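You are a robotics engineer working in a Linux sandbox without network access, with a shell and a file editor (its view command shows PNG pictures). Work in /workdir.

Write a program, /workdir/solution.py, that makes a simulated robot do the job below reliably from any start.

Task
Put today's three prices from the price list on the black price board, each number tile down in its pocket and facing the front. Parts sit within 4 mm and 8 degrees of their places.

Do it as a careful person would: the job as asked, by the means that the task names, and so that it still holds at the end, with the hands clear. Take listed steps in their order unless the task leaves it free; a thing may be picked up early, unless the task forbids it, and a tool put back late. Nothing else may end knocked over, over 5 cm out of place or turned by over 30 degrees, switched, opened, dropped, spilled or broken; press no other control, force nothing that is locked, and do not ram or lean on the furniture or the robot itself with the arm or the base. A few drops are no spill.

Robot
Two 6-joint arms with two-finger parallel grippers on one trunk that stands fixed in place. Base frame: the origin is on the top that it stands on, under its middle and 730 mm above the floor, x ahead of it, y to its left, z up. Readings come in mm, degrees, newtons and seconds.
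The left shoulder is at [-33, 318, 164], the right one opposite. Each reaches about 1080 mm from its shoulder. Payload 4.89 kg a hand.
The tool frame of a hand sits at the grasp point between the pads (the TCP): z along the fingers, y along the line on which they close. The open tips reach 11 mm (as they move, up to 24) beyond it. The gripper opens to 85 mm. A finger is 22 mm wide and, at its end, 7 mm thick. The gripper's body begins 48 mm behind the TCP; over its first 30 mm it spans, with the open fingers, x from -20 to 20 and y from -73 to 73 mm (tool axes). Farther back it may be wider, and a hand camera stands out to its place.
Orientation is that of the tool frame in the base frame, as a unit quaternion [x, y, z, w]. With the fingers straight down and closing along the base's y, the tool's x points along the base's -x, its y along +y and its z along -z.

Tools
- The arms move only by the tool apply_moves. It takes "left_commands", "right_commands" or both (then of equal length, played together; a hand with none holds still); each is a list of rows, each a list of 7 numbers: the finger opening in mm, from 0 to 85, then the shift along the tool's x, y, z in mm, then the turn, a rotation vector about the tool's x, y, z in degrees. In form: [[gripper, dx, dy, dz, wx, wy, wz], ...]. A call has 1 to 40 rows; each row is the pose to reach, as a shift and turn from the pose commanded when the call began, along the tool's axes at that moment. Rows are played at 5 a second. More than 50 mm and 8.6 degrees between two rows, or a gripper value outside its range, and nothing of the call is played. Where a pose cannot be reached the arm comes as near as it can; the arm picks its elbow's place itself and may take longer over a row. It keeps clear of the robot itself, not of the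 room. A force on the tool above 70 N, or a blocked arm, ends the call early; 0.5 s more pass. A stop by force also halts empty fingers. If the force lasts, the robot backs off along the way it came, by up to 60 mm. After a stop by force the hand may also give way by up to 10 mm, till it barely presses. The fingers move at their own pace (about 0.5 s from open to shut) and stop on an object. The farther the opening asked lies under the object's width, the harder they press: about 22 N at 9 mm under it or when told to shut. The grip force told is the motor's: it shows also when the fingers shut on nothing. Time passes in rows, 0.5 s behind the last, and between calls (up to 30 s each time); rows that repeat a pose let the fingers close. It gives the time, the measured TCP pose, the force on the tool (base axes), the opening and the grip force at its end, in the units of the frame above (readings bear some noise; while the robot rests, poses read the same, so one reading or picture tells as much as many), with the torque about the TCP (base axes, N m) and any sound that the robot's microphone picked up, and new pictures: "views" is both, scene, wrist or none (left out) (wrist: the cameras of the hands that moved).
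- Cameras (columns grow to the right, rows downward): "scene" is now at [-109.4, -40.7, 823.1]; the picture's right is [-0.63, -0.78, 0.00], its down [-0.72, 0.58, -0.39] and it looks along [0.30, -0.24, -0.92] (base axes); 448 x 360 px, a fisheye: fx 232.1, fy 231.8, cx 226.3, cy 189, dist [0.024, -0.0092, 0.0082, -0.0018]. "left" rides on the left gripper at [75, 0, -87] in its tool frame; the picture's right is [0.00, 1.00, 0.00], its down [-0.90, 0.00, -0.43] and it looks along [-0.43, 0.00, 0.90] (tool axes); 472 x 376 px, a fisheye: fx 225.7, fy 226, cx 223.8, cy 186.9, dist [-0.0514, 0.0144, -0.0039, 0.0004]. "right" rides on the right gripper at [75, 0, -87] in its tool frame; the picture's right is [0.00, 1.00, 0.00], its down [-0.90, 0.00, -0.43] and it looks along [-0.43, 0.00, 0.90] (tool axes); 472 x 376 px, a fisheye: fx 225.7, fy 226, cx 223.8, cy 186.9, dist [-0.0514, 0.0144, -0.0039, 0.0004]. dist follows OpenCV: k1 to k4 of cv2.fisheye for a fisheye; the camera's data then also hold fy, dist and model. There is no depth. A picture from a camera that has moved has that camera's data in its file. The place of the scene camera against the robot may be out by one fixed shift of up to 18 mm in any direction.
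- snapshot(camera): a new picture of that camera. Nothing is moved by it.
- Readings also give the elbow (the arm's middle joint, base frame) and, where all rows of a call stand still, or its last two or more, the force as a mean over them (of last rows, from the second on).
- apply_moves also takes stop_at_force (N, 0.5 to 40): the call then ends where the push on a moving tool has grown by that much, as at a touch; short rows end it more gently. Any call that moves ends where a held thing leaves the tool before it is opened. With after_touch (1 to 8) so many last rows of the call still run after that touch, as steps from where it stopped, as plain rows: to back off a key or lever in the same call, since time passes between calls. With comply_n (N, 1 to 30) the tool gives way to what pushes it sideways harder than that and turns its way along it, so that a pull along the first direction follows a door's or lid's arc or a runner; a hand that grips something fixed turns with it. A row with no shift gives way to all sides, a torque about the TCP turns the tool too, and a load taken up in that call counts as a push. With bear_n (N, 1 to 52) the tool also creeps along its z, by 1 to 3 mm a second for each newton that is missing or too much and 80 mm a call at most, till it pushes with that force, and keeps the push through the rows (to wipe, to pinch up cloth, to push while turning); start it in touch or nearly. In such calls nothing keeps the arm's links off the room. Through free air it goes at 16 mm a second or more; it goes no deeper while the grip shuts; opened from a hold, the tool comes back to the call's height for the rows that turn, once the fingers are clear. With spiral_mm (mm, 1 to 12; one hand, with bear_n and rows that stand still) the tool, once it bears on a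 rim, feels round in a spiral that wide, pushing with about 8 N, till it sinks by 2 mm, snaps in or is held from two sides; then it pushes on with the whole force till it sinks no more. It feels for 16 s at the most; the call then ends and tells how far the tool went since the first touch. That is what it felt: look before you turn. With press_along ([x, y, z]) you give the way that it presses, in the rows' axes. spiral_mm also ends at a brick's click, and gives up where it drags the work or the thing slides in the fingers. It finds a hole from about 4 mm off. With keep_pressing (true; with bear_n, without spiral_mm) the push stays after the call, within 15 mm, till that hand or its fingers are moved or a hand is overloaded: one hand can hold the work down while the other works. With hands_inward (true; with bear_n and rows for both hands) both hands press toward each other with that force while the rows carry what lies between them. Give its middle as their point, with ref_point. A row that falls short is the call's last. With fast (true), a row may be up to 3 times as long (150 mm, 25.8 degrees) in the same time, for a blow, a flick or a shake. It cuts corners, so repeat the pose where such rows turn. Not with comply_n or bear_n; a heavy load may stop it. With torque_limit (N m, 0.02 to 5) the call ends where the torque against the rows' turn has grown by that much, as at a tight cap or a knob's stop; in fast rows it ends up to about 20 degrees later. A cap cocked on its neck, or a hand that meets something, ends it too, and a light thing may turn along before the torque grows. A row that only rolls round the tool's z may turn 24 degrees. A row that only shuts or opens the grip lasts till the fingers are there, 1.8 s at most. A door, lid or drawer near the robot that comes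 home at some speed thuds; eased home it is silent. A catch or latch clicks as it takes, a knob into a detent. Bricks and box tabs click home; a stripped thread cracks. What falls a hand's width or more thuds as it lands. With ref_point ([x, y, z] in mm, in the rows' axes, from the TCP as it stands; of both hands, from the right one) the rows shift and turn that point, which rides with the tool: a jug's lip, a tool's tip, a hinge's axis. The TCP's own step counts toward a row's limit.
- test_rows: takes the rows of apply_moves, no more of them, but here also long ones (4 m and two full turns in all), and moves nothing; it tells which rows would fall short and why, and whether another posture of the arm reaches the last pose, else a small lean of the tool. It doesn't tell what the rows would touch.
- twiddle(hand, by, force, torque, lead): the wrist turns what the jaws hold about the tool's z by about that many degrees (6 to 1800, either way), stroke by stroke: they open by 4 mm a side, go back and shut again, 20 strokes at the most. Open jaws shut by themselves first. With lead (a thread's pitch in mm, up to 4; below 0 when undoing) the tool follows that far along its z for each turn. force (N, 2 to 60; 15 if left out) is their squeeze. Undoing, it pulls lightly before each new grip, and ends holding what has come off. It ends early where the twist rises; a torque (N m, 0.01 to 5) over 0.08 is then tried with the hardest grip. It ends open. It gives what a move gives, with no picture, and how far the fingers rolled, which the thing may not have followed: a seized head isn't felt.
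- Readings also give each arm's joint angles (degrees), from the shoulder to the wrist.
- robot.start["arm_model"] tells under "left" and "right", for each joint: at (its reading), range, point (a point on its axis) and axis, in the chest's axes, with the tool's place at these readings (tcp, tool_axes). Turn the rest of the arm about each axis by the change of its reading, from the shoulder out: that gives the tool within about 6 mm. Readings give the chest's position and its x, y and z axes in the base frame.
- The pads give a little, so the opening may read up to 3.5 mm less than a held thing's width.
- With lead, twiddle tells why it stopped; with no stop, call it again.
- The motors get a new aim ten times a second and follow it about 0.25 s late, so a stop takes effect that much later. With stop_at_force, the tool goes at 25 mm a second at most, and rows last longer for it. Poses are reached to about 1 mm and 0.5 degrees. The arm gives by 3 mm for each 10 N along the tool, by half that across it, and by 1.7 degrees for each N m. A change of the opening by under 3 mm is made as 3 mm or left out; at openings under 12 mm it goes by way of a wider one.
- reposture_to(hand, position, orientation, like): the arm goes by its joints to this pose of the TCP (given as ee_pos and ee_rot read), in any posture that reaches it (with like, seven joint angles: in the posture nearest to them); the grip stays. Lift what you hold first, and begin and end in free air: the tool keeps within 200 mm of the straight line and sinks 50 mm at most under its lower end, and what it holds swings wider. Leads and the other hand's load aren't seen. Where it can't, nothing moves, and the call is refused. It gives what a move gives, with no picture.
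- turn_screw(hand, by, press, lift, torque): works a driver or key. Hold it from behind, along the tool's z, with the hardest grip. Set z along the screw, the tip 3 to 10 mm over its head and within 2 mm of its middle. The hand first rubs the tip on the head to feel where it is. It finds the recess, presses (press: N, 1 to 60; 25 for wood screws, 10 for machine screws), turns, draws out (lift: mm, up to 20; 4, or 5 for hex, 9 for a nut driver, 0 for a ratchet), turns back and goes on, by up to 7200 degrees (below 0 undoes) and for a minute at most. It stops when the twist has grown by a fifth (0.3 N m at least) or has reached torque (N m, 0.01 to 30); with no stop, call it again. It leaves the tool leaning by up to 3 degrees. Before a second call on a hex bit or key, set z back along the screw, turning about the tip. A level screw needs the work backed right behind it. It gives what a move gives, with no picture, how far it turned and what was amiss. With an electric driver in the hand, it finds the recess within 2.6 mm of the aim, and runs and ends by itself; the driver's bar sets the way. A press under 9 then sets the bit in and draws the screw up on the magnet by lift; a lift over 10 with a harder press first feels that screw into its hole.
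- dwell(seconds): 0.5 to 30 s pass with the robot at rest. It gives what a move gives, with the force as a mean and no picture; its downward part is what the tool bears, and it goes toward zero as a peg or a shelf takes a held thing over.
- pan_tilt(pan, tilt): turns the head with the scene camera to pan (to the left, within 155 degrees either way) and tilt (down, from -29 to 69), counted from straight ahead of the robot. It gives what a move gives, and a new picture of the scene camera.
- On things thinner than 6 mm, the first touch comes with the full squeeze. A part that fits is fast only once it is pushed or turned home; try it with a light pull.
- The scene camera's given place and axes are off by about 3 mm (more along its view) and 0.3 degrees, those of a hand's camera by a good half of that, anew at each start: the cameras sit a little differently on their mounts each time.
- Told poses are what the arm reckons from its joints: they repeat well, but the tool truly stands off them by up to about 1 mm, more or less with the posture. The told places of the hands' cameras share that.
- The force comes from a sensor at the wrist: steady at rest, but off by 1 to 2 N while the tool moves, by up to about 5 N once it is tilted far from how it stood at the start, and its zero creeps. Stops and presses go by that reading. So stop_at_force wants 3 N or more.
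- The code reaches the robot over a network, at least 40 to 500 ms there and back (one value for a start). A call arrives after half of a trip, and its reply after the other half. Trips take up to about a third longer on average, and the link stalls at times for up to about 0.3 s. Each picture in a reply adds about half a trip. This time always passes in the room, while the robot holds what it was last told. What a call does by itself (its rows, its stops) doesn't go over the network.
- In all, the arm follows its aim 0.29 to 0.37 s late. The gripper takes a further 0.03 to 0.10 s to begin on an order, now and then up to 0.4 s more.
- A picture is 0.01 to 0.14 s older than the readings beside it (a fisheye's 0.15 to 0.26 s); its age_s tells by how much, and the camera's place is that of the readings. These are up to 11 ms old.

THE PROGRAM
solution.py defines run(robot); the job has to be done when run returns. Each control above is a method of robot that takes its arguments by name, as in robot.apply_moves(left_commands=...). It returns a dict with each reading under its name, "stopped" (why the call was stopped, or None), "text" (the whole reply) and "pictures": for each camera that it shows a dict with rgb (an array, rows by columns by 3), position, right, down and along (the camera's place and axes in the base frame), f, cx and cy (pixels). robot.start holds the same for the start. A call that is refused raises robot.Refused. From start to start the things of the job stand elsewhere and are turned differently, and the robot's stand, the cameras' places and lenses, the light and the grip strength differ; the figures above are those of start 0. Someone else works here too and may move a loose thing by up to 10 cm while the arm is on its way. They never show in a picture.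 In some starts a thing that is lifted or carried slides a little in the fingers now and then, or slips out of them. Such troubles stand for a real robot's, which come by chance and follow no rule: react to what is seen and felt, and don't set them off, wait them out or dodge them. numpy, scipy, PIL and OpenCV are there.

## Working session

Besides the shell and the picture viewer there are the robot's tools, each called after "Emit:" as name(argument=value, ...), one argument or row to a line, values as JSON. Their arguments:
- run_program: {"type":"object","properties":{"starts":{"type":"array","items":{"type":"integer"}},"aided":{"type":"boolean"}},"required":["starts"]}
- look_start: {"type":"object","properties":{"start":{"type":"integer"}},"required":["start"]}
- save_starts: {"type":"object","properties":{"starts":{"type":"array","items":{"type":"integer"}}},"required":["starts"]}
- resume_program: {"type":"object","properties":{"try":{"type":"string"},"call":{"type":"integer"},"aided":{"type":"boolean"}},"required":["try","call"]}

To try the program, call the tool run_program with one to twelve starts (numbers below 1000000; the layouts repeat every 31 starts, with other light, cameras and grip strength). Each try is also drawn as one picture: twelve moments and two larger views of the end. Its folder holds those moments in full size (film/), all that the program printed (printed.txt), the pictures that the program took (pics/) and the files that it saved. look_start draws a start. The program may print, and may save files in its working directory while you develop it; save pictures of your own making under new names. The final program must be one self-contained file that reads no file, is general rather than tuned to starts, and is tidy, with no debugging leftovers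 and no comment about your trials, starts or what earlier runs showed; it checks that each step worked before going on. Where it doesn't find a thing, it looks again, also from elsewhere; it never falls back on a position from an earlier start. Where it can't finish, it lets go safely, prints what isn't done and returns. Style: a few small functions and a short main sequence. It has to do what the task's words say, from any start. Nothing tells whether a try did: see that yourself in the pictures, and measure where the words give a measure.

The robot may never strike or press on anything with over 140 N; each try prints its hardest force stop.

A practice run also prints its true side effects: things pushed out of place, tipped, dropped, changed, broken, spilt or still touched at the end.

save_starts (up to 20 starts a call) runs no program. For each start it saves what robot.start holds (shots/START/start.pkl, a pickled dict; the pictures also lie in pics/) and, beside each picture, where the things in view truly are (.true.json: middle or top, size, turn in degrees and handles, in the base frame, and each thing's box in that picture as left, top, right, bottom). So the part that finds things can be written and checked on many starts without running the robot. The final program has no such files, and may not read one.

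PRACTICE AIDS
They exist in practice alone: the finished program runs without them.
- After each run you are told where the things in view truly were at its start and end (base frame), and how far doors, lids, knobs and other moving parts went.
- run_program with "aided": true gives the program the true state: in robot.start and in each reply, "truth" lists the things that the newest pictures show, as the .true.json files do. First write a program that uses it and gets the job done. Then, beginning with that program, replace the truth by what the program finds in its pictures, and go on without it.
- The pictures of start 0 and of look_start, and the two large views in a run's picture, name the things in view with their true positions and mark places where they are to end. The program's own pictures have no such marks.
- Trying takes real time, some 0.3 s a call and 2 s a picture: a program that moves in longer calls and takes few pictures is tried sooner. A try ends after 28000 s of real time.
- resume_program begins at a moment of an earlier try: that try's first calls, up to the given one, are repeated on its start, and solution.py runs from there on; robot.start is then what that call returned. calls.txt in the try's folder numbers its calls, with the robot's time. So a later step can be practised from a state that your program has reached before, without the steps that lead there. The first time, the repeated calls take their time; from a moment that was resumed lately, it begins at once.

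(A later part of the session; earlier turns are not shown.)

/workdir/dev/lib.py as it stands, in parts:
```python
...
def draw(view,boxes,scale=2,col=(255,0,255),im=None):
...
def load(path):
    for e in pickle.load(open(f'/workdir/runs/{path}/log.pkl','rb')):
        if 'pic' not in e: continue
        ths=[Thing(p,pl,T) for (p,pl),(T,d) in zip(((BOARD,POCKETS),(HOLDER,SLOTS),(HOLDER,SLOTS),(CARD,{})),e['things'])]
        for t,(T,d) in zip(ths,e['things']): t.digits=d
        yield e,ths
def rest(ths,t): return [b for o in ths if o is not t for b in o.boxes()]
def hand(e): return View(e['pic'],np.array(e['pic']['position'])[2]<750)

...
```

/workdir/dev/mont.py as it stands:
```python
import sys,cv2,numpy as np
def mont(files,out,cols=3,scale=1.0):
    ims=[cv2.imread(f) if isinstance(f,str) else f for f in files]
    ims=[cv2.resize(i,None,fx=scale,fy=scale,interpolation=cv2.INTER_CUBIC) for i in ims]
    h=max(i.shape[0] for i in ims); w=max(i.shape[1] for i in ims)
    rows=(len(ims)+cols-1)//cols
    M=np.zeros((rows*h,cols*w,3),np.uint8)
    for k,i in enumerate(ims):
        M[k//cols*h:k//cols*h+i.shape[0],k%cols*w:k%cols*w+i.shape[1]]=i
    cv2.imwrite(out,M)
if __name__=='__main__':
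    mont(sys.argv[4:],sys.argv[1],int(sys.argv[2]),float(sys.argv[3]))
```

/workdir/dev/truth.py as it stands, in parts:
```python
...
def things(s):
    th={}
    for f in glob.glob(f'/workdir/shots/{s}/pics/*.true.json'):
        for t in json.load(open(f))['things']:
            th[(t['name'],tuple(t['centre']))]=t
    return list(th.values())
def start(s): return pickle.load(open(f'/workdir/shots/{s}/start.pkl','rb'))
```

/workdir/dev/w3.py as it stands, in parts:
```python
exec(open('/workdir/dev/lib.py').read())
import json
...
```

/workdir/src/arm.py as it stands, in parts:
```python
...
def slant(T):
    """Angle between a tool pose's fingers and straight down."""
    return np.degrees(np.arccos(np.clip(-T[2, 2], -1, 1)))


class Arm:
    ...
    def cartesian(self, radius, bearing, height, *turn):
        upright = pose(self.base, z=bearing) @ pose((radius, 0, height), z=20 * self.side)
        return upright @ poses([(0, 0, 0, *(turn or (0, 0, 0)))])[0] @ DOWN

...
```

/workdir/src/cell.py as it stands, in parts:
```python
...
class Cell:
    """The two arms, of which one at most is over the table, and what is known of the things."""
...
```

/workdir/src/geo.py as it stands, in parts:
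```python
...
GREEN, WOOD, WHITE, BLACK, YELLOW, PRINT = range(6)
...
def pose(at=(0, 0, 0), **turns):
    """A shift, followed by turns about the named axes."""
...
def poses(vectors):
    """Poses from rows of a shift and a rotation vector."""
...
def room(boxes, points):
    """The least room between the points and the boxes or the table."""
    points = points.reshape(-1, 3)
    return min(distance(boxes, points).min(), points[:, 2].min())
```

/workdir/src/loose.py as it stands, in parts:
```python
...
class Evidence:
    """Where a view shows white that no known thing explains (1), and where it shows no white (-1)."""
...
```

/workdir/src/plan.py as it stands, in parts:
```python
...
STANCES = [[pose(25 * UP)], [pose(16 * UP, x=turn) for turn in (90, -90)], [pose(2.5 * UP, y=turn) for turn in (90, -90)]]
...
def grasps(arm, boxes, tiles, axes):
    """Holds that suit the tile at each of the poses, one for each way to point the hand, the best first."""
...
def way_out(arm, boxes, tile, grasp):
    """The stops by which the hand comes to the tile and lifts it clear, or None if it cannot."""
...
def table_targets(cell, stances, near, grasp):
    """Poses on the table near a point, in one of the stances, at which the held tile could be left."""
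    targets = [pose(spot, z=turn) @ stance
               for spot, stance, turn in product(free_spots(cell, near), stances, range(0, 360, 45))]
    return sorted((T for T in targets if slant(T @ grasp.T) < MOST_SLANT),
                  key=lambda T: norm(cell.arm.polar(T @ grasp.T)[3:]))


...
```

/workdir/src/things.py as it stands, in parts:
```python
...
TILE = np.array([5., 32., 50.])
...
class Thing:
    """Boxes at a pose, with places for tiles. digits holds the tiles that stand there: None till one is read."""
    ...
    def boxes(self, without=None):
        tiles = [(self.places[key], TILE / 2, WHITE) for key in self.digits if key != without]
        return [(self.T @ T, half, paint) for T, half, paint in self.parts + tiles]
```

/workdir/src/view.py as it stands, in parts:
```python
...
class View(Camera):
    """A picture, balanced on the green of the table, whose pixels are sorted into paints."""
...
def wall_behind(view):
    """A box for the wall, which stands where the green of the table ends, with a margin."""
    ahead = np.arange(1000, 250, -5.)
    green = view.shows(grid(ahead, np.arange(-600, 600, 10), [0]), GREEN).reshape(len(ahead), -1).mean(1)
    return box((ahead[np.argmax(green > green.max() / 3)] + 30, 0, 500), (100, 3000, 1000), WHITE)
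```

Emit:
run_program(
  starts=[117,112,95,96,97,98],
  aided=true,
)

```text
start 117: the program ran to its end; ended at 1420 s after 1212 calls; force stops 0; side effects: none; picture: runs/016_start117/film.png
truly, at the start (base frame, mm): number two tile middle [254.0, 17.0, 32.0], turned -62.0 degrees; number four tile middle [205.0, -8.0, 32.0], turned -62.0 degrees; number five tile middle [358.0, -523.0, 32.0], turned -88.0 degrees; number zero tile middle [282.0, 82.0, 32.0], turned -62.0 degrees; number one tile middle [233.0, 57.0, 32.0], turned -62.0 degrees; number nine tile middle [248.0, -527.0, 32.0], turned -88.0 degrees; number zero tile middle [303.0, 42.0, 32.0], turned -62.0 degrees; number zero tile middle [324.0, 2.0, 32.0], turned -62.0 degrees; number eight tile middle [307.0, -615.0, 32.0], turned -88.0 degrees; number seven tile middle [305.0, -570.0, 32.0], turned -88.0 degrees; number five tile middle [360.0, -568.0, 32.0], turned -88.0 degrees; price list middle [524.0, -208.0, 133.0], turned -93.0 degrees; number three tile middle [275.0, -23.0, 32.0], turned -62.0 degrees; tile holder middle [254.0, 17.0, 9.0], turned -62.0 degrees; number three tile middle [184.0, 31.0, 32.0], turned -62.0 degrees
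truly, at the end (base frame, mm): number two tile middle [287.0, -278.0, 105.0], turned -90.0 degrees; number four tile middle [286.0, -318.0, 105.0], turned -90.0 degrees; number five tile middle [287.0, -358.0, 105.0], turned -90.0 degrees; number zero tile middle [287.0, -398.0, 105.0], turned -90.0 degrees; number one tile middle [237.0, -279.0, 69.0], turned -90.0 degrees; number zero tile middle [236.0, -358.0, 69.0], turned -90.0 degrees; number zero tile middle [237.0, -398.0, 69.0], turned -90.0 degrees; number eight tile middle [186.0, -318.0, 33.0], turned -90.0 degrees; number seven tile middle [187.0, -358.0, 33.0], turned -90.0 degrees; number five tile middle [187.0, -398.0, 33.0], turned -90.0 degrees; mill rotor middle [370.0, 485.0, 66.0], turned -90.0 degrees
mishap 266
mishap 493
mishap 696
Setback: a 9 would not go into its pocket
The prices are not all set: a tile holder could not be seen from near by
end 1419 1959

start 112: the program ran to its end; ended at 1748 s after 1010 calls; force stops 0; side effects: none; picture: runs/016_start112/film.png
truly, at the start (base frame, mm): number two tile middle [109.0, 211.0, 32.0], turned -123.0 degrees; number four tile middle [63.0, 241.0, 32.0], turned -123.0 degrees; number five tile middle [281.0, -269.0, 32.0], turned -79.0 degrees; number zero tile middle [179.0, 218.0, 32.0], turned -123.0 degrees; number one tile middle [133.0, 248.0, 32.0], turned -123.0 degrees; number nine tile middle [173.0, -290.0, 32.0], turned -79.0 degrees; number zero tile middle [155.0, 180.0, 32.0], turned -123.0 degrees; number zero tile middle [130.0, 143.0, 32.0], turned -123.0 degrees; number eight tile middle [245.0, -368.0, 32.0], turned -79.0 degrees; number seven tile middle [236.0, -324.0, 32.0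], turned -79.0 degrees; number five tile middle [290.0, -313.0, 32.0], turned -79.0 degrees; price list middle [388.0, 6.0, 133.0], turned -76.0 degrees; number six tile middle [299.0, -357.0, 32.0], turned -79.0 degrees; number six tile middle [227.0, -279.0, 32.0], turned -79.0 degrees; tile holder middle [236.0, -324.0, 9.0], turned -79.0 degrees
truly, at the end (base frame, mm): number two tile middle [109.0, 211.0, 32.0], turned -123.0 degrees; number four tile middle [63.0, 241.0, 32.0], turned -123.0 degrees; number five tile middle [187.0, -158.0, 105.0], turned -90.0 degrees; number zero tile middle [179.0, 218.0, 32.0], turned -123.0 degrees; number one tile middle [137.0, -78.0, 69.0], turned -90.0 degrees; number nine tile middle [430.0, -592.0, 16.0], turned -44.0 degrees; number zero tile middle [137.0, -158.0, 69.0], turned -90.0 degrees; number zero tile middle [137.0, -198.0, 69.0], turned -90.0 degrees; number eight tile middle [87.0, -118.0, 33.0], turned -90.0 degrees; number seven tile middle [87.0, -158.0, 33.0], turned -90.0 degrees; number five tile middle [87.0, -198.0, 33.0], turned -90.0 degrees
mishap 400
mishap 533
mishap 644
mishap 763
mishap 1084
mishap 1371
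Setback: a 9 would not go into its pocket
mishap 1599
Setback: the right arm finds no free way
Setback: the right arm finds no free way
Setback: the right arm finds no free way
Setback: the right arm finds no free way
The prices are not all set: the right arm finds no free way
Setback: the right arm finds no free way
end 1748 2195

start 95: the program ran to its end; ended at 1266 s after 757 calls; force stops 0; side effects: none; picture: runs/016_start95/film.png
truly, at the start (base frame, mm): number two tile middle [269.0, 45.0, 32.0], turned -128.0 degrees; number four tile middle [225.0, 78.0, 32.0], turned -128.0 degrees; number five tile middle [382.0, -509.0, 32.0], turned -120.0 degrees; number zero tile middle [340.0, 47.0, 32.0], turned -128.0 degrees; number one tile middle [296.0, 80.0, 32.0], turned -128.0 degrees; number nine tile middle [287.0, -455.0, 32.0], turned -120.0 degrees; number zero tile middle [312.0, 11.0, 32.0], turned -128.0 degrees; number zero tile middle [285.0, -25.0, 32.0], turned -128.0 degrees; number eight tile middle [290.0, -560.0, 32.0], turned -120.0 degrees; number seven tile middle [312.0, -521.0, 32.0], turned -120.0 degrees; number five tile middle [360.0, -548.0, 32.0], turned -120.0 degrees; price list middle [593.0, -277.0, 133.0], turned -94.0 degrees; number three tile middle [241.0, 9.0, 32.0], turned -128.0 degrees; tile holder middle [269.0, 45.0, 9.0], turned -128.0 degrees; number three tile middle [253.0, 114.0, 32.0], turned -128.0 degrees
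truly, at the end (base frame, mm): number two tile middle [337.0, -228.0, 105.0], turned -89.0 degrees; number four tile middle [337.0, -268.0, 105.0], turned -90.0 degrees; number five tile middle [337.0, -308.0, 105.0], turned -90.0 degrees; number zero tile middle [435.0, 150.0, 25.0], turned -91.0 degrees; number one tile middle [287.0, -228.0, 69.0], turned -90.0 degrees; number nine tile middle [287.0, -268.0, 69.0], turned -90.0 degrees; number zero tile middle [287.0, -308.0, 69.0], turned -90.0 degrees; number zero tile middle [287.0, -348.0, 69.0], turned -90.0 degrees; number eight tile middle [237.0, -268.0, 33.0], turned -90.0 degrees; number seven tile middle [237.0, -308.0, 33.0], turned -89.0 degrees; number five tile middle [237.0, -348.0, 33.0], turned -90.0 degrees; mill rotor middle [420.0, 535.0, 66.0], turned -90.0 degrees
mishap 273
mishap 329
mishap 466
mishap 655
Setback: the right arm finds no free way
mishap 958
The prices are not all set: a tile holder could not be seen from near by
end 1264 1671

start 96: the program ran to its end; ended at 1965 s after 1488 calls; force stops 0; side effects: none; picture: runs/016_start96/film.png
truly, at the start (base frame, mm): number two tile middle [310.0, 88.0, 32.0], turned -93.0 degrees; number four tile middle [255.0, 92.0, 32.0], turned -93.0 degrees; number five tile middle [332.0, -425.0, 32.0], turned -96.0 degrees; number zero tile middle [368.0, 130.0, 32.0], turned -93.0 degrees; number one tile middle [313.0, 133.0, 32.0], turned -93.0 degrees; number nine tile middle [223.0, -413.0, 32.0], turned -96.0 degrees; number zero tile middle [365.0, 85.0, 32.0], turned -93.0 degrees; number zero tile middle [363.0, 40.0, 32.0], turned -93.0 degrees; number eight tile middle [268.0, -509.0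, 32.0], turned -96.0 degrees; number seven tile middle [273.0, -464.0, 32.0], turned -96.0 degrees; number five tile middle [328.0, -470.0, 32.0], turned -96.0 degrees; number three tile middle [308.0, 44.0, 32.0], turned -93.0 degrees; tile holder middle [310.0, 88.0, 9.0], turned -93.0 degrees; price list middle [532.0, -301.0, 133.0], turned -77.0 degrees; number three tile middle [258.0, 136.0, 32.0], turned -93.0 degrees
truly, at the end (base frame, mm): number two tile middle [310.0, 88.0, 32.0], turned -93.0 degrees; number four tile middle [255.0, 92.0, 32.0], turned -93.0 degrees; number five tile middle [337.0, -425.0, 32.0], turned -95.0 degrees; number zero tile middle [368.0, 130.0, 32.0], turned -93.0 degrees; number one tile middle [299.0, -229.0, 61.0], turned -150.0 degrees; number nine tile middle [287.0, -268.0, 69.0], turned -90.0 degrees; number zero tile middle [365.0, 85.0, 32.0], turned -93.0 degrees; number zero tile middle [363.0, 40.0, 32.0], turned -93.0 degrees; number eight tile middle [237.0, -268.0, 33.0], turned -90.0 degrees; number seven tile middle [237.0, -308.0, 33.0], turned -90.0 degrees; number five tile middle [237.0, -348.0, 33.0], turned -90.0 degrees; mill rotor middle [420.0, 535.0, 66.0], turned -90.0 degrees
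mishap 201
mishap 761
mishap 872
mishap 978
Setback: a loose tile lies where the fingers cannot take it
Setback: a loose tile lies where the fingers cannot take it
Setback: a loose tile lies where the fingers cannot take it
Setback: a loose tile lies where the fingers cannot take it
Setback: a loose tile lies where the fingers cannot take it
Setback: a loose tile lies where the fingers cannot take it
Setback: a loose tile lies where the fingers cannot take it
Setback: a loose tile lies where the fingers cannot take it
Setback: a loose tile lies where the fingers cannot take it
Setback: the right arm is blocked
Setback: a loose tile lies where the fingers cannot take it
Setback: a loose tile lies where the fingers cannot take it
Setback: a loose tile lies where the fingers cannot take it
Setback: a loose tile lies where the fingers cannot take it
The prices are not all set: a tile holder could not be seen from near by
end 1964 2544

start 97: the program ran to its end; ended at 781 s after 1820 calls; force stops 0; side effects: none; picture: runs/016_start97/film.png
truly, at the start (base frame, mm): number two tile middle [270.0, 136.0, 32.0], turned -72.0 degrees; number four tile middle [218.0, 118.0, 32.0], turned -72.0 degrees; number five tile middle [303.0, -314.0, 32.0], turned -83.0 degrees; number zero tile middle [308.0, 195.0, 32.0], turned -72.0 degrees; number one tile middle [256.0, 178.0, 32.0], turned -72.0 degrees; number nine tile middle [194.0, -327.0, 32.0], turned -83.0 degrees; number zero tile middle [322.0, 153.0, 32.0], turned -72.0 degrees; number zero tile middle [336.0, 110.0, 32.0], turned -72.0 degrees; number eight tile middle [259.0, -410.0, 32.0], turned -83.0 degrees; number seven tile middle [254.0, -365.0, 32.0], turned -83.0 degrees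; number five tile middle [308.0, -358.0, 32.0], turned -83.0 degrees; price list middle [464.0, -193.0, 133.0], turned -88.0 degrees; number three tile middle [284.0, 93.0, 32.0], turned -72.0 degrees; number six tile middle [314.0, -403.0, 32.0], turned -83.0 degrees; tile holder middle [270.0, 136.0, 9.0], turned -72.0 degrees
truly, at the end (base frame, mm): number two tile middle [270.0, 136.0, 32.0], turned -72.0 degrees; number four tile middle [218.0, 118.0, 32.0], turned -72.0 degrees; number five tile middle [303.0, -314.0, 32.0], turned -83.0 degrees; number zero tile middle [308.0, 195.0, 32.0], turned -72.0 degrees; number one tile middle [256.0, 178.0, 32.0], turned -72.0 degrees; number nine tile middle [194.0, -327.0, 32.0], turned -83.0 degrees; number zero tile middle [322.0, 153.0, 32.0], turned -72.0 degrees; number zero tile middle [336.0, 110.0, 32.0], turned -72.0 degrees; number eight tile middle [144.0, -203.0, 46.0], turned -90.0 degrees; number seven tile middle [135.0, -208.0, 33.0], turned -90.0 degrees; number five tile middle [308.0, -358.0, 32.0], turned -83.0 degrees; number six tile middle [248.0, -320.0, 32.0], turned -83.0 degrees; tile holder middle [254.0, -365.0, 9.0], turned -83.0 degrees
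mishap 203
Setback: a loose tile lies where the fingers cannot take it
Setback: a loose tile lies where the fingers cannot take it
Setback: a loose tile lies where the fingers cannot take it
Setback: a loose tile lies where the fingers cannot take it
Setback: a loose tile lies where the fingers cannot take it
Setback: a loose tile lies where the fingers cannot take it
Setback: a loose tile lies where the fingers cannot take it
Setback: a loose tile lies where the fingers cannot take it
Setback: a loose tile lies where the fingers cannot take it
Setback: a loose tile lies where the fingers cannot take it
The prices are not all set: the right arm finds no free way
Setback: the right arm finds no free way
end 781 1796

start 98: the program ran to its end; ended at 1583 s after 1143 calls; force stops 0; side effects: none; picture: runs/016_start98/film.png
truly, at the start (base frame, mm): number two tile middle [339.0, 76.0, 32.0], turned -82.0 degrees; number four tile middle [285.0, 68.0, 32.0], turned -82.0 degrees; number five tile middle [370.0, -437.0, 32.0], turned -81.0 degrees; number zero tile middle [387.0, 129.0, 32.0], turned -82.0 degrees; number one tile middle [333.0, 121.0, 32.0], turned -82.0 degrees; number nine tile middle [261.0, -454.0, 32.0], turned -81.0 degrees; number zero tile middle [394.0, 84.0, 32.0], turned -82.0 degrees; number zero tile middle [400.0, 40.0, 32.0], turned -82.0 degrees; number eight tile middle [329.0, -534.0, 32.0], turned -81.0 degrees; number seven tile middle [322.0, -490.0, 32.0], turned -81.0 degrees; number five tile middle [377.0, -481.0, 32.0], turned -81.0 degrees; price list middle [553.0, -139.0, 133.0], turned -95.0 degrees; number three tile middle [346.0, 32.0, 32.0], turned -82.0 degrees; number six tile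 middle [315.0, -445.0, 32.0], turned -81.0 degrees; number six tile middle [384.0, -526.0, 32.0], turned -81.0 degrees; tile holder middle [339.0, 76.0, 9.0], turned -82.0 degrees
truly, at the end (base frame, mm): number two tile middle [193.0, 43.0, 25.0], turned 45.0 degrees; number four tile middle [337.0, -268.0, 105.0], turned -90.0 degrees; number five tile middle [337.0, -308.0, 105.0], turned -90.0 degrees; number zero tile middle [337.0, -348.0, 105.0], turned -90.0 degrees; number one tile middle [286.0, -228.0, 69.0], turned -90.0 degrees; number nine tile middle [286.0, -268.0, 69.0], turned -90.0 degrees; number zero tile middle [287.0, -308.0, 69.0], turned -90.0 degrees; number zero tile middle [287.0, -348.0, 69.0], turned -90.0 degrees; number eight tile middle [75.0, -195.0, 16.0], turned -67.0 degrees; number seven tile middle [237.0, -308.0, 33.0], turned -90.0 degrees; number five tile middle [237.0, -348.0, 33.0], turned -90.0 degrees; mill rotor middle [420.0, 535.0, 66.0], turned -90.0 degrees
mishap 161
mishap 275
mishap 382
mishap 489
Setback: a tile that got away was not found again
mishap 1042
mishap 1128
mishap 1207
mishap 1453
Setback: the right arm finds no free way
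The prices are not all set: a tile holder could not be seen from near by
end 1582 2162
```

```bash
cd /workdir; cat > dev/m.sh <<'EOF'
#!/bin/sh
# events only
grep -v "^ *File\|~~\|\^^\|  feel\|  bear\| fit [0-9]\|REVIEW\|MISHAP\|plan . holder pocket [a-z]* tests [0-9]* w" /workdir/runs/$1/notes.txt | sed 's/\.0\([],]\)/\1/g; s/\/[0-9]* / /; s/ tests / t/' | cut -c1-${2:-130}
EOF
chmod +x dev/m.sh; dev/m.sh 016_start117
```

```text
17 survey [[205.5, -404.1, 4.3], [266.1, 13.5, 27.6], [314, -577.5, 1.9], [499.5, -211.2, -3.1]]
38 calib left [-0.54, -0.84, 0] [186.6, -397.3, -0.1]
47 read holder True -43321000
70 calib right [0.3, -0.6, 0] [187.3, -397.1, -0.1]
79 read holder True --9876655
84 prices 24501900875
84 plan 7 holder pocket right t46 NONE
84 plan 7 holder STANCE0 right t3 w 5.0 slant 0 area 550 lift 1 to [465, -570, 25]
131 FIT_TILE 15 5 [465, -570, 15] [467, -570.1, 25, -0, -0, 46.2] 510.91
131   TRUE {('seven', 466, -571, 25, -45, 0)}
131   turned [0, -0, 1] 7
131 plan 7 tile pocket right t29 w 5.0 slant 30 area 528 lift 1 to [187, -357, 33]
172 plan 8 holder pocket right t36 NONE
172 plan 8 holder STANCE0 right t3 w 5.0 slant 0 area 550 lift 1 to [210, -720, 25]
225 FIT_TILE 21 5 [210, -720, 15] [210.4, -718.9, 25, 0, 0, 1.9] 628.91
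225   TRUE {('eight', 210, -720, 25, -90, 0)}
225   turned [-0, 0, 1] 8
225 plan 8 tile pocket right t36 NONE
225 plan 8 tile STANCE0 right t12 w 5.0 slant 0 area 550 lift 1 to [405, 75, 25]
266 DROP right [405, 75, 71]
302 FIT_TILE 27 5 [405.1, 74.6, 15] [409.8, 68.5, 25, -167.1, -67, 0] 597.96
302   TRUE {('eight', 410, 69, 25, -45, 0)}
302   turned [-0, -0, 1] 8
302 plan 8 tile pocket left t3 w 5.0 slant 0 area 550 lift 1 to [187, -317, 33]
412 read board True 578--------
412 plan 9 holder pocket right t28 NONE
412 plan 9 holder STANCE0 right t23 w 5.0 slant 15 area 561 lift 1 to [465, -525, 25]
472 FIT_TILE 34 5 [465, -525, 15] [464.4, -523.7, 25, 0, -0, 88.8] 600.71
472   TRUE {('nine', 464, -525, 25, 180, 0)}
472   turned [0, -0, 1] 9
472 plan 9 tile pocket right t23 w 5.0 slant 15 area 561 lift 1 to [237, -317, 69]
493 DROP right [471, -524, 217]
534 FIT_TILE 40 5 [470.7, -524.1, 15] [464.1, -500.2, 2.5, 68.1, -70, 68.1] 1417.17
534   TRUE {('nine', 464, -503, 3, 178, 90)}
534   turned [1, 0, -0] None
534 plan None tile STANCE0 right t3 w 32.0 slant 45 area 21 lift 1 to [570, -630, 25]
576 FIT_TILE 45 4 [570, -630, 15] [570.9, -629.1, 25, -0, 0, 135] 620.7
576   TRUE {('nine', 464, -503, 3, 178, 90), ('nine', 570, -630, 25, -135, 180)}
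581   turned [0, 0, -1] 9
581 plan 9 tile STANCE0 right t0 NONE
581 plan 9 tile STANCE1 right t5 w 5.0 slant 45 area 475 lift 1 to [570, -720, 16]
621 FIT_TILE 49 4 [570, -720, 15] [571.6, -719.3, 16, 84.8, 35.6, 35.6] 627.68
621   TRUE {('nine', 570, -720, 16, 135, 90), ('nine', 570, -630, 25, -135, 180)}
635   turned [0, -1, -0] 9
635 plan 9 tile STANCE0 right t0 NONE
635 plan 9 tile STANCE1 right t3 w 5.0 slant 0 area 352 lift 1 to [525, -630, 16]
676 FIT_TILE 53 5 [525, -630, 15] [524.9, -628.8, 16, 85.1, 34.5, 34.5] 630.7
676   TRUE {('nine', 524, -630, 16, 135, 90)}
676   turned [0, -1, -0] 9
676 plan 9 tile STANCE0 right t0 NONE
676 plan 9 tile STANCE1 right t3 w 5.0 slant 0 area 352 lift 1 to [570, -720, 16]
696 DROP right [556, -688, 110]
731 FIT_TILE 59 4 [570.5, -720.6, 15] [553.3, -679.4, 16, 85.1, 34.7, 34.7] 674.71
731   TRUE {('nine', 553, -681, 16, -46, 90), ('nine', 524, -630, 16, 135, 90)}
749   turned [0, -1, 0] 9
749 plan 9 tile STANCE0 right t0 NONE
749 plan 9 tile STANCE1 right t3 w 5.0 slant 0 area 352 lift 1 to [465, -630, 16]
792 FIT_TILE 63 5 [465, -630, 15] [466.1, -629.3, 16, 85, 34.8, 34.8] 667.87
792   TRUE {('nine', 465, -631, 16, 135, 90)}
792   turned [0, -1, 0] 9
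792 plan 9 tile STANCE0 right t0 NONE
792 plan 9 tile STANCE1 right t3 w 5.0 slant 0 area 352 lift 1 to [555, -675, 16]
832 FIT_TILE 68 4 [555, -675, 15] [556, -674.4, 16, 84.8, 35.7, 35.7] 628.03
832   TRUE {('nine', 555, -676, 16, 135, 90), ('nine', 465, -631, 16, 135, 90)}
847   turned [0, -1, -0] 9
847 plan 9 tile STANCE0 right t0 NONE
847 plan 9 tile STANCE1 right t3 w 5.0 slant 0 area 352 lift 1 to [465, -630, 16]
888 FIT_TILE 72 5 [465, -630, 15] [465.8, -629.1, 16, 84.9, 35.1, 35.1] 658.51
888   TRUE {('nine', 465, -631, 16, 135, 90)}
888   turned [0, -1, 0] 9
888 plan 9 tile STANCE0 right t0 NONE
888 plan 9 tile STANCE1 right t3 w 5.0 slant 0 area 352 lift 1 to [555, -675, 16]
927 FIT_TILE 77 4 [555, -675, 15] [557, -674.4, 16, 84.7, 36, 36] 631.25
927   TRUE {('nine', 556, -676, 16, 135, 90), ('nine', 465, -631, 16, 135, 90)}
945   turned [0, -1, 0] 9
945 plan 9 tile STANCE0 right t0 NONE
945 plan 9 tile STANCE1 right t3 w 5.0 slant 0 area 352 lift 1 to [465, -630, 16]
985 FIT_TILE 81 5 [465, -630, 15] [465.3, -628.7, 16, 84.9, 35.2, 35.2] 682.68
985   TRUE {('nine', 465, -630, 16, 135, 90)}
985   turned [0, -1, 0] 9
985 plan 9 tile STANCE0 right t0 NONE
985 plan 9 tile STANCE1 right t3 w 5.0 slant 0 area 352 lift 1 to [555, -675, 16]
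1026 FIT_TILE 86 4 [555, -675, 15] [555.5, -673.7, 16, 85.1, 34.7, 34.7] 636.39
1026   TRUE {('nine', 555, -675, 16, 135, 90), ('nine', 465, -630, 16, 135, 90)}
1039   turned [0, -1, -0] 9
1039 SETBACK a 9 would not go into its pocket
1164 read board True 57800-1----
1300 read board True 57800-10542
1327 calib left [-0.22, -0.53, 0] [186, -397.4, 0]
1350 read holder False NNNNNNNNN
1382 read holder False NNNNNNNNN
1413 read holder False NNNNNNNNN
1419 END {'test': 607}
```

```bash
cd /workdir && dev/m.sh 016_start112 120 | grep -v "STANCE0 right t0\|STANCE1 right t3 w 5.0 slant 0\|, 16, \|turned .0, -*1, " | tail -n +7; grep SHORT runs/016_start112/notes.txt | cut -c1-330 | head -5
```

```text
355 read board True 578--------
355 plan None holder STANCE0 right t43 w 5.0 slant 30 area 287 lift 1 to [375, -480, 25]
400 DROP right [315, -358, 132]
452 FIT_TILE 26 5 [335.8, -383.3, 15] [375.4, -255.7, 2.5, 52.6, -78.4, 52.6] 791.13
452   TRUE {('nine', 376, -253, 3, -23, 90)}
476 FIT_TILE 31 5 [375.38, -255.73, 15] [376.2, -253.5, 2.5, -85, -57.5, -85] 1345.66
476   TRUE {('nine', 376, -253, 3, -23, 90)}
476   turned [1, 0, 0] None
491 plan None tile STANCE0 left t1 NONE
506 plan None tile STANCE1 left t2 NONE
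514 plan None tile STANCE2 right t4 w 32.0 slant 0 area 47 lift 1 to [465, -285, 2]
590 FIT_TILE 37 5 [371.15, -266.06, 15] [379, -254.8, 2.5, -87.9, -55, -87.9] 1338.97
590   TRUE {('nine', 379, -254, 3, -26, 90)}
590   turned [1, -0, -0] None
605 plan None tile STANCE0 left t1 NONE
620 plan None tile STANCE1 left t2 NONE
628 plan None tile STANCE2 right t4 w 32.0 slant 0 area 47 lift 1 to [465, -300, 2]
644 DROP right [373, -267, 72]
702 FIT_TILE 43 5 [372.7, -266.8, 15] [383.7, -245.1, 2.5, -87.5, -55.4, -87.5] 1205.66
702   TRUE {('nine', 384, -243, 3, -26, 90)}
702   turned [1, 0, -0] None
716 plan None tile STANCE0 left t1 NONE
732 plan None tile STANCE1 left t2 NONE
740 plan None tile STANCE2 right t5 w 32.0 slant 15 area 37 lift 2 to [465, -300, 2]
836 FIT_TILE 49 4 [445.7, -300.3, 15] [491.9, -278.2, 2.5, -118.5, -17, -118.5] 1247.41
836   TRUE {('nine', 384, -243, 3, -26, 90), ('nine', 494, -277, 3, -74, 90)}
875 FIT_TILE 53 3 [491.87, -278.25, 15] [493.2, -277.7, 2.5, -118.3, -17.3, -118.3] 1451.65
875   TRUE {('nine', 494, -277, 3, -74, 90)}
875   turned [1, -0, -0] None
893 plan None tile STANCE0 left t2 NONE
908 plan None tile STANCE1 left t2 NONE
916 plan None tile STANCE2 right t4 w 32.0 slant 0 area 47 lift 1 to [390, -300, 2]
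982 FIT_TILE 56 5 [390, -300, 15] [390, -301.2, 2.5, 0.2, -90, 0.2] 1414.42
982   TRUE {('nine', 390, -300, 3, -90, 90)}
982   turned [1, 0, 0] None
997 plan None tile STANCE0 left t1 NONE
1005 plan None tile STANCE1 right t10 w 50.0 slant 45 area 21 lift 1 to [465, -495, 16]
1061   turned [-0, -1, -0] 9
1061 plan 9 tile STANCE0 right t2 NONE
1084 DROP right [464, -495, 75]
1126   turned [-0, -1, -0] 9
1126 plan 9 tile STANCE0 right t2 NONE
1180 plan 9 tile STANCE0 right t4 NONE
1234   turned [-0, -1, -0] 9
1234 plan 9 tile STANCE0 right t4 NONE
1289 plan 9 tile STANCE0 right t4 NONE
1343 plan 9 tile STANCE0 right t4 NONE
1371 DROP right [420, -585, 110]
1414 SETBACK a 9 would not go into its pocket
1571 read board True 57800-1----
1599 DROP right [187, -159, 172]
1648 FIT_TILE 98 5 [187, -158.5, 107.15] [27.2, -20.4, 2.3, 27.7, 111.7, 111.7] 345.75
1648   TRUE {('three', 84, 173, 32, -123, 0), ('zero', 179, 218, 32, -123, 0), ('four', 63, 241, 32, -123, 0), ('five', 
1701 SETBACK the right arm finds no free way
1711 SETBACK the right arm finds no free way
1720 SETBACK the right arm finds no free way
1730 SETBACK the right arm finds no free way
1745   SHORT right [280.6, -21.7, 635, -175.6, 0.5, 38.9] [274.4, -21.4, 623.8, -175.6, 0.5, 38.5] 16.6 None
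1748   SHORT right [286.9, -21.6, 651.1, -175.6, 0.5, 38.5] [274.5, -21.5, 623.3, -175.5, 0.5, 38.8] 16.6 None
1748 SETBACK the right arm finds no free way
1748 END {'test': 477}
1745/97   SHORT right [280.6, -21.7, 635.0, -175.6, 0.5, 38.9] [274.4, -21.4, 623.8, -175.6, 0.5, 38.5] 16.6 None
1748/97   SHORT right [286.9, -21.6, 651.1, -175.6, 0.5, 38.5] [274.5, -21.5, 623.3, -175.5, 0.5, 38.8] 16.6 None
```

```bash
cd /workdir && dev/m.sh 016_start95 150 | tail -n +7 | grep -v "read holder False"
```

```text
220 read board True 578--------
273 DROP right [297, 80, 103]
311 FIT_TILE 23 5 [296.6, 80.4, 33] [295.5, 79.9, 32.8, -0, 0, 142.7] 337.78
311   TRUE {('one', 295, 80, 32, -128, 0)}
311   turned [0, -0, 1] 1
311 plan 1 tile pocket left t3 w 5.0 slant 0 area 550 lift 1 to [287, -229, 69]
329 DROP left [296, 80, 103]
359 FIT_TILE 29 5 [295.3, 80.2, 33] [301.4, 85.9, 32.2, 29.3, 81.3, 121.9] 485.31
359   TRUE {('one', 301, 86, 31, -128, 68)}
359   turned [-0.02, -0.93, 0.38] 1
359 plan 1 tile STANCE0 left t3 w 5.0 slant 23 area 475 lift 1 to [450, 45, 25]
409 FIT_TILE 34 5 [450, 45, 15] [451.5, 42.8, 25, 0, 0, 45.2] 684.64
409   TRUE {('one', 452, 43, 25, 135, 0)}
409   turned [0, -0, 1] 1
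409 plan 1 tile pocket left t3 w 5.0 slant 0 area 550 lift 1 to [287, -229, 69]
466 DROP left [294, -13, 90]
506 FIT_TILE 41 5 [293.6, -12.9, 33] [285.6, -24.6, 33.3, 0, 0, 142.8] 325.76
506   TRUE {('zero', 285, -24, 32, -128, 0)}
506   turned [-0, -0, 1] 0
506 plan 0 tile pocket right t3 w 5.0 slant 15 area 375 lift 1 to [287, -349, 69]
606 read board True 5780091----
655 DROP right [339, 46, 91]
696 FIT_TILE 50 5 [338.3, 45.8, 33] [310.9, 35.9, 20.5, -41.1, 83, 41.1] 1394.08
696   TRUE {('zero', 311, 37, 21, -37, 90)}
696   turned [1, -0, -0] None
710 plan None tile STANCE0 right t1 NONE
717 plan None tile STANCE1 left t1 NONE
717 plan None tile STANCE2 left t3 w 50.0 slant 0 area 47 lift 1 to [435, 15, 2]
762 FIT_TILE 55 5 [435, 15, 15] [434.3, 14.2, 2.5, 35.9, -84.7, 35.9] 1420.86
762   TRUE {('zero', 435, 15, 3, -45, 90)}
762   turned [1, 0, -0] None
778 plan None tile STANCE0 right t1 NONE
778 plan None tile STANCE1 right t3 w 50.0 slant 45 area 21 lift 1 to [540, 15, 16]
805 SETBACK the right arm finds no free way
836 FIT_TILE 60 5 [342.4, 103.2, 15] [393.6, 54.8, 2.5, -93.4, -49.7, -93.4] 1375.2
836   TRUE {('zero', 394, 56, 3, -35, 90)}
854 FIT_TILE 65 5 [393.63, 54.76, 15] [393, 55.2, 2.5, -94.7, -48.5, -94.7] 1406.92
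854   TRUE {('zero', 394, 56, 3, -35, 90)}
854   turned [1, -0, 0] None
854 plan None tile STANCE0 right t3 w 32.0 slant 45 area 21 lift 1 to [435, 150, 25]
906 FIT_TILE 70 5 [435, 150, 15] [435.3, 149.8, 25, 0, -0, 179.2] 648.27
906   TRUE {('zero', 435, 150, 25, -91, 180)}
906   turned [0, 0, -1] 0
958 DROP right [339, -276, 179]
999 FIT_TILE 77 5 [338.5, -278.3, 107.15] [337.4, -263.7, 107.8, -60.3, -2.3, 0.2] 174.15
999   TRUE {('four', 337, -263, 106, -90, 62)}
999   turned [0.03, -0.87, 0.49] 4
999 plan 4 tile STANCE0 right t3 w 5.0 slant 15 area 475 lift 1 to [435, -15, 25]
1055 FIT_TILE 82 5 [435, -15, 15] [436.6, -15.5, 25, 0, -0, 42.3] 659.84
1055   TRUE {('four', 436, -15, 25, 135, 0)}
1055   turned [-0, -0, 1] 4
1055 plan 4 tile pocket right t3 w 5.0 slant 0 area 550 lift 1 to [337, -269, 105]
1137 read board True 5780091-542
1173 calib left [-0.42, 0.38, 0] [236.7, -348.9, 0.1]
1264 END {'test': 297}
```

```bash
cd /workdir && dev/m.sh 016_start96 150 | tail -n +7 | grep -v "read holder False" | awk '!s[substr($0,index($0," "))]++' | head -48; echo ======; dev/m.sh 016_start97 150 | tail -n +7 | awk '!s[substr($0,index($0," "))]++' | head -16
```

```text
120 plan 7 holder pocket right t34 NONE
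120 plan 7 holder STANCE0 right t7 w 5.0 slant 15 area 561 lift 1 to [405, -585, 25]
171 FIT_TILE 20 5 [405, -585, 15] [406.2, -583.7, 25, -165.6, -70.6, -0] 697.83
171   TRUE {('seven', 405, -585, 25, -45, 0)}
171   turned [0, -0, 1] 7
171 plan 7 tile pocket right t13 w 5.0 slant 15 area 561 lift 1 to [238, -308, 33]
201 DROP right [238, -301, 126]
244 FIT_TILE 26 5 [238.7, -301.3, 35.15] [206.8, -319.7, 2.5, -73.7, -66.3, -73.7] 1292.71
244   TRUE {('seven', 206, -319, 3, -4, 90)}
244   turned [-1, -0, 0] 7
257 plan 7 tile STANCE0 left t1 NONE
271 plan 7 tile STANCE1 left t10 NONE
279 plan 7 tile STANCE2 right t18 w 50.0 slant 30 area 22 lift 1 to [405, -585, 2]
329 FIT_TILE 31 5 [405, -585, 15] [406, -583.3, 2.5, -99.3, -43.5, -99.3] 1435.14
329   TRUE {('seven', 405, -585, 3, -43, 90)}
329   turned [-1, -0, -0] 7
329 plan 7 tile STANCE0 right t0 NONE
329 plan 7 tile STANCE1 right t3 w 50.0 slant 45 area 21 lift 1 to [480, -645, 16]
380 FIT_TILE 36 5 [480, -645, 15] [481.3, -645, 16, 41.6, 101, 101] 654.84
380   TRUE {('seven', 481, -646, 16, 139, 90)}
380   turned [0, -1, -0] 7
380 plan 7 tile STANCE1 right t3 w 5.0 slant 0 area 352 lift 1 to [420, -585, 16]
422 FIT_TILE 41 5 [420, -585, 15] [421.5, -584.3, 16, 84.8, 35.5, 35.5] 698.09
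422   TRUE {('seven', 420, -586, 16, -45, 90)}
422 plan 7 tile STANCE0 right t2 NONE
422 plan 7 tile STANCE1 right t3 w 5.0 slant 0 area 352 lift 1 to [510, -630, 16]
468 FIT_TILE 46 5 [510, -630, 15] [510.5, -628.5, 16, 85, 34.9, 34.9] 580.36
468   TRUE {('seven', 510, -630, 16, -45, 90)}
468   turned [-0, -1, -0] 7
468 plan 7 tile STANCE0 right t3 w 5.0 slant 45 area 495 lift 1 to [420, -585, 25]
515 FIT_TILE 51 5 [420, -585, 15] [421.2, -584.6, 25, 0, -0, 46.3] 696.16
515   TRUE {('seven', 420, -586, 25, -45, 0)}
515   turned [0, 0, 1] 7
591 plan 5 holder pocket right t45 NONE
591 plan 5 holder STANCE0 right t3 w 5.0 slant 0 area 550 lift 1 to [420, -585, 25]
642 FIT_TILE 58 5 [420, -585, 15] [421.3, -584.6, 25, -166.1, -69.4, -0] 694.62
642   TRUE {('five', 420, -586, 25, -45, 0)}
642   turned [0, 0, 1] 5
642 plan 5 tile pocket right t27 w 5.0 slant 30 area 283 lift 1 to [238, -348, 33]
694 read board True 578--------
694 plan None holder STANCE0 right t29 w 32.0 slant 15 area 126 lift 1 to [405, -600, 25]
741 FIT_TILE 64 5 [405, -600, 15] [421.7, -612.6, 2.5, 35.5, 84.8, -35.5] 1446.87
741   TRUE {('nine', 420, -614, 3, -134, 90)}
741   turned [-1, 0, 0] 9
741 plan 9 tile STANCE0 right t7 w 32.0 slant 45 area 21 lift 1 to [420, -720, 25]
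761 DROP right [433, -624, 83]
800 FIT_TILE 70 5 [433.3, -624.7, 15] [417.2, -604.9, 2.5, 101, -41.6, 101] 1443.33
800   TRUE {('nine', 416, -607, 3, -135, 90)}
======
203 DROP left [152, -203, 127]
241 FIT_TILE 24 5 [137.4, -167.3, 35.15] [-23.5, -34.9, 12, 0, 0, 67.5] 128.25
241   TRUE {('eight', 144, -203, 46, -90, 23)}
293 FIT_TILE 29 5 [-23.47, -34.91, 15] [-15.7, -39.6, 19.7, 58.1, 52.8, 46.4] 198.0
316   turned [0.25, -0.94, 0.24] None
330 plan None tile STANCE0 right t13 NONE
342 plan None tile STANCE1 left t97 NONE
355 plan None tile STANCE2 right t17 NONE
355 SETBACK a loose tile lies where the fingers cannot take it
364 plan None tile STANCE0 left t13 NONE
376 plan None tile STANCE1 right t97 NONE
389 plan None tile STANCE2 left t17 NONE
402 read board True -7---------
709 calib left [-2.39, 0.92, 0] [136.6, -246.9, -0.2]
713 read holder True -43321000
747 calib right [-0.97, 0.99, 0] [137.3, -247.2, -0.1]
```

```bash
cd /workdir && dev/m.sh 016_start98 150 | tail -n +7 | grep -v "read holder False\|plan . tile pocket.*lift\|turned .-*0, -*0, 1" | awk '!s[substr($0,index($0," "))]++' | head -70
```

```text
161 DROP right [238, -268, 87]
206 FIT_TILE 22 5 [237.6, -268.5, 35.15] [200.1, -271.1, 2.5, 1.1, 90, -1.1] 1255.33
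206   TRUE {('eight', 200, -271, 3, -91, 90)}
206   turned [1, 0, -0] None
221 plan None tile STANCE0 left t9 NONE
235 plan None tile STANCE1 left t2 NONE
252 plan None tile STANCE2 left t25 w 32.0 slant 0 area 52 lift 1 to [150, -180, 2]
312 FIT_TILE 28 5 [200.09, -271.1, 15] [201.3, -272.1, 2.5, 127.1, -0.4, 127.1] 1324.2
312   TRUE {('eight', 200, -272, 3, -91, 90)}
312   turned [1, -0, -0] None
328 plan None tile STANCE0 left t1 NONE
358 plan None tile STANCE2 left t25 w 32.0 slant 0 area 47 lift 1 to [150, -180, 2]
419 FIT_TILE 34 5 [201.26, -272.14, 15] [201.5, -274.8, 2.5, -127.2, -0.1, -127.2] 1323.21
419   TRUE {('eight', 200, -275, 3, -90, 90)}
419   turned [1, 0, 0] None
464 plan None tile STANCE2 left t25 w 32.0 slant 0 area 63 lift 1 to [135, -195, 2]
526 FIT_TILE 40 5 [201.49, -274.83, 15] [201.3, -277.3, 2.5, 127, -0.6, 127] 1314.72
526   TRUE {('eight', 200, -277, 3, -90, 90)}
526   turned [1, -0, 0] None
571 plan None tile STANCE2 left t25 w 32.0 slant 0 area 63 lift 1 to [150, -135, 2]
630 FIT_TILE 45 5 [150, -135, 15] [150, -134, 2.5, 101.3, -41.2, 101.3] 1429.74
630   TRUE {('eight', 150, -134, 3, -135, 90)}
659 plan None tile STANCE1 left t13 w 50.0 slant 45 area 21 lift 1 to [75, -195, 16]
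724 FIT_TILE 50 5 [75, -195, 15] [236.4, -173.2, 14, 60.7, -81.1, 80.3] 271.7
724   TRUE {('eight', 75, -195, 16, 0, 90)}
742 FIT_TILE 55 5 [236.41, -173.19, 71] [74.1, -195, 16, 69.7, 68.6, 68.6] 172.29
762 FIT_TILE 60 5 [74.08, -194.96, 15] [235, -169.7, 13.7, 69.5, -69.1, 69.5] 243.58
762 SETBACK a tile that got away was not found again
809 read board True 57---------
809 plan None holder STANCE0 right t19 w 5.0 slant 15 area 561 lift 1 to [480, -450, 25]
856 FIT_TILE 67 5 [480, -450, 15] [481.1, -450.9, 25, 128.1, 126.5, 0] 604.34
856   TRUE {('eight', 75, -195, 16, 0, 90), ('nine', 481, -450, 25, 180, 0)}
997 read board True 57-0091----
1042 DROP right [387, 128, 126]
1076 FIT_TILE 78 5 [386.9, 128, 33] [388.8, 130.2, 33.3, -0, -0, -172.3] 474.5
1076   TRUE {('zero', 387, 129, 32, -82, 0), ('eight', 75, -195, 16, 0, 90)}
1128 DROP left [286, 68, 182]
1155 FIT_TILE 85 5 [285.9, 68.1, 33] [287.7, 68.6, 43, 0, -0, -173.2] 313.57
1155   TRUE {('four', 288, 69, 32, -82, 4), ('eight', 75, -195, 16, 0, 90)}
1207 DROP left [338, -229, 173]
1242 FIT_TILE 92 5 [337.8, -227.8, 107.15] [308.7, -248.1, 58.5, 69.6, -69.1, 69.6] 689.11
1242   TRUE {('eight', 75, -195, 16, 0, 90), ('two', 307, -248, 61, 3, 90)}
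1274 plan None tile STANCE2 right t4 w 50.0 slant 0 area 47 lift 1 to [195, 45, 2]
1316 FIT_TILE 97 5 [195, 45, 15] [194.6, 44.9, 2.5, 101.7, -40.8, 101.7] 1435.8
1316   TRUE {('eight', 75, -195, 16, 0, 90), ('two', 194, 45, 3, 46, 90)}
1331 plan None tile STANCE1 left t7 w 50.0 slant 45 area 21 lift 1 to [90, -195, 16]
1356   SHORT left [90, -174.2, 52.8, 100.8, 100.8, -41.8] [90.5, -175.3, 61.1, 100.2, 99.6, -42.6] 50.0 None
1392 FIT_TILE 102 5 [90, -195, 15] [88.8, -195.1, 47, 69.3, 69.3, 69.3] 516.85
1392   TRUE {('eight', 75, -195, 16, -61, 90), ('two', 90, -195, 48, 130, 90)}
1392   turned [-0, 1, 0] 2
1392 plan 2 tile STANCE0 right t3 w 5.0 slant 45 area 475 lift 1 to [195, 45, 25]
1436 FIT_TILE 107 5 [195, 45, 15] [194.1, 44.3, 25, -0, 0, 135] 505.25
1436   TRUE {('two', 194, 44, 25, 45, 0), ('eight', 75, -195, 16, -67, 90)}
1453 DROP right [194, 44, 119]
1459 SETBACK the right arm finds no free way
1464 read board True 57-0091054-
1496 calib left [-3.56, 0.47, 0] [237.1, -347.8, -0.3]
1582 END {'test': 528}
```

```bash
cd /workdir && cat > dev/mock.py <<'EOF'
exec(open('/workdir/dev/lib.py').read())
class Fake:
    class Refused(Exception): pass
    def __init__(s): s.start=pickle.load(open('/workdir/shots/0/start.pkl','rb')); s.n=0
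    def test_rows(s,**k): s.n+=1; return {'text':'ok'}
def mock(run,t,name='right'):
    L=[x for x in load(run)]
    e,ths=min(L,key=lambda x:abs(x[0]['t']-t))
    c=Cell(Fake()); c.things=ths; c.board,*c.holders,c.card=ths
    sc=min([x[0] for x in L if x[0]['tag']=='scene'],key=lambda x:abs(x['t']-t))
    c.scene=View(sc['pic'],False); c.walls=[wall_behind(c.scene)]
    c.arm=c.arms[name=='right']; c.use=lambda a: setattr(c,'arm',a)
    for a in c.arms: put(a,a.cartesian(400,0,300))
    return c
def put(a,T):
    a.reply=dict(a.reply); a.reply[a.name+'_ee_pos']=T[:3,3]; a.reply[a.name+'_ee_rot']=Rotation.from_matrix(T[:3,:3]).as_quat()
def add(c,v,d):
    t=Thing([],{0:pose()},poses([v])[0],{0:d}); c.things.append(t); return t
EOF
cat > dev/w4.py <<'EOF'
exec(open('/workdir/dev/mock.py').read())
c=mock('016_start117',792)
t=add(c,[466.1, -629.3, 16, 85, 34.8, 34.8],9); t.T=t.T@pose(x=180) if t.T[2,1]>0 else t.T
print(t.T.round(2))
arm=c.arm; boxes=c.boxes(t)
for g in grasps(arm,boxes,[t.T],range(3)):
    tg=table_targets(c,STANCES[0],t.T[:3,3],g)
    print(g.opening-13,round(slant(t.T@g.T)),g.area,len(tg), tg and bool(way_out(arm,boxes,t.T,g)), [round(g.room(arm,boxes,x),1) for x in tg[:12]])
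EOF
OMP_NUM_THREADS=1 python dev/w4.py
```

```text
[[   0.71    0.     -0.7   466.1 ]
 [   0.7    -0.      0.71 -629.3 ]
 [  -0.     -1.     -0.     16.  ]
 [   0.      0.      0.      1.  ]]
5.0 0 352 0 [] []
5.0 0 352 0 [] []
5.0 15 365 0 [] []
5.0 15 365 0 [] []
5.0 15 365 0 [] []
5.0 15 365 0 [] []
50.0 0 80 0 [] []
50.0 0 80 0 [] []
5.0 30 406 0 [] []
5.0 30 406 0 [] []
5.0 30 406 0 [] []
5.0 30 406 0 [] []
50.0 15 80 0 [] []
50.0 15 80 0 [] []
50.0 15 80 0 [] []
50.0 15 80 0 [] []
50.0 30 81 0 [] []
50.0 30 81 0 [] []
50.0 30 81 0 [] []
50.0 30 81 0 [] []
5.0 45 231 24 True [np.float64(3.7), np.float64(-16.2), np.float64(0.0), np.float64(0.0), np.float64(0.0), np.float64(-28.9), np.float64(1.0), np.float64(-55.0), np.float64(3.7), np.float64(3.7), np.float64(3.7), np.float64(-55.0)]
50.0 45 37 0 [] []
50.0 45 37 0 [] []
```

```bash
cd /workdir && cat > dev/w5.py <<'EOF'
exec(open('/workdir/dev/lib.py').read())
rows=[]
for arg in sys.argv[1:]:
    run,i=arg.split(':'); i=int(i); L=list(load(run)); top=[];bot=[]
    for e,ths in L[i:i+4]:
        if e['tag']!='ring': break
        v=hand(e); boxes=rest(ths,None); ev=Evidence(v,boxes)
        im=draw(v,[(e['T'],TILE/2,WHITE)],1); 
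        m=im.copy(); m[ev.votes>.3]=(0,0,255)
        top.append(cv2.addWeighted(im,.5,m,.5,0)[:270,40:430])
    rows.append(np.hstack(top+[top[0]*0]*(4-len(top))))
cv2.imwrite('/workdir/dev/out.png',np.vstack(rows))
EOF
OMP_NUM_THREADS=1 python dev/w5.py 016_start98:50 016_start97:24 016_start112:98; grep REVIEW runs/016_start112/notes.txt | tail -3
```

```text
1096/66 REVIEW [[87.1, -198.8, 0.0], [235.3, -325.2, 11.3], [108.2, 210.2, -33.5], [368.0, -4.6, 12.8]]
1382/82 REVIEW [[87.1, -198.8, 0.0], [235.3, -325.2, 11.3], [108.2, 210.2, -33.5], [368.0, -4.6, 12.8]]
1611/93 REVIEW [[87.1, -198.8, 0.0], [234.6, -324.6, 11.3], [142.2, 253.2, 49.3], [368.0, -4.6, 12.8], [429.3, -592.9, 45.9]]
```

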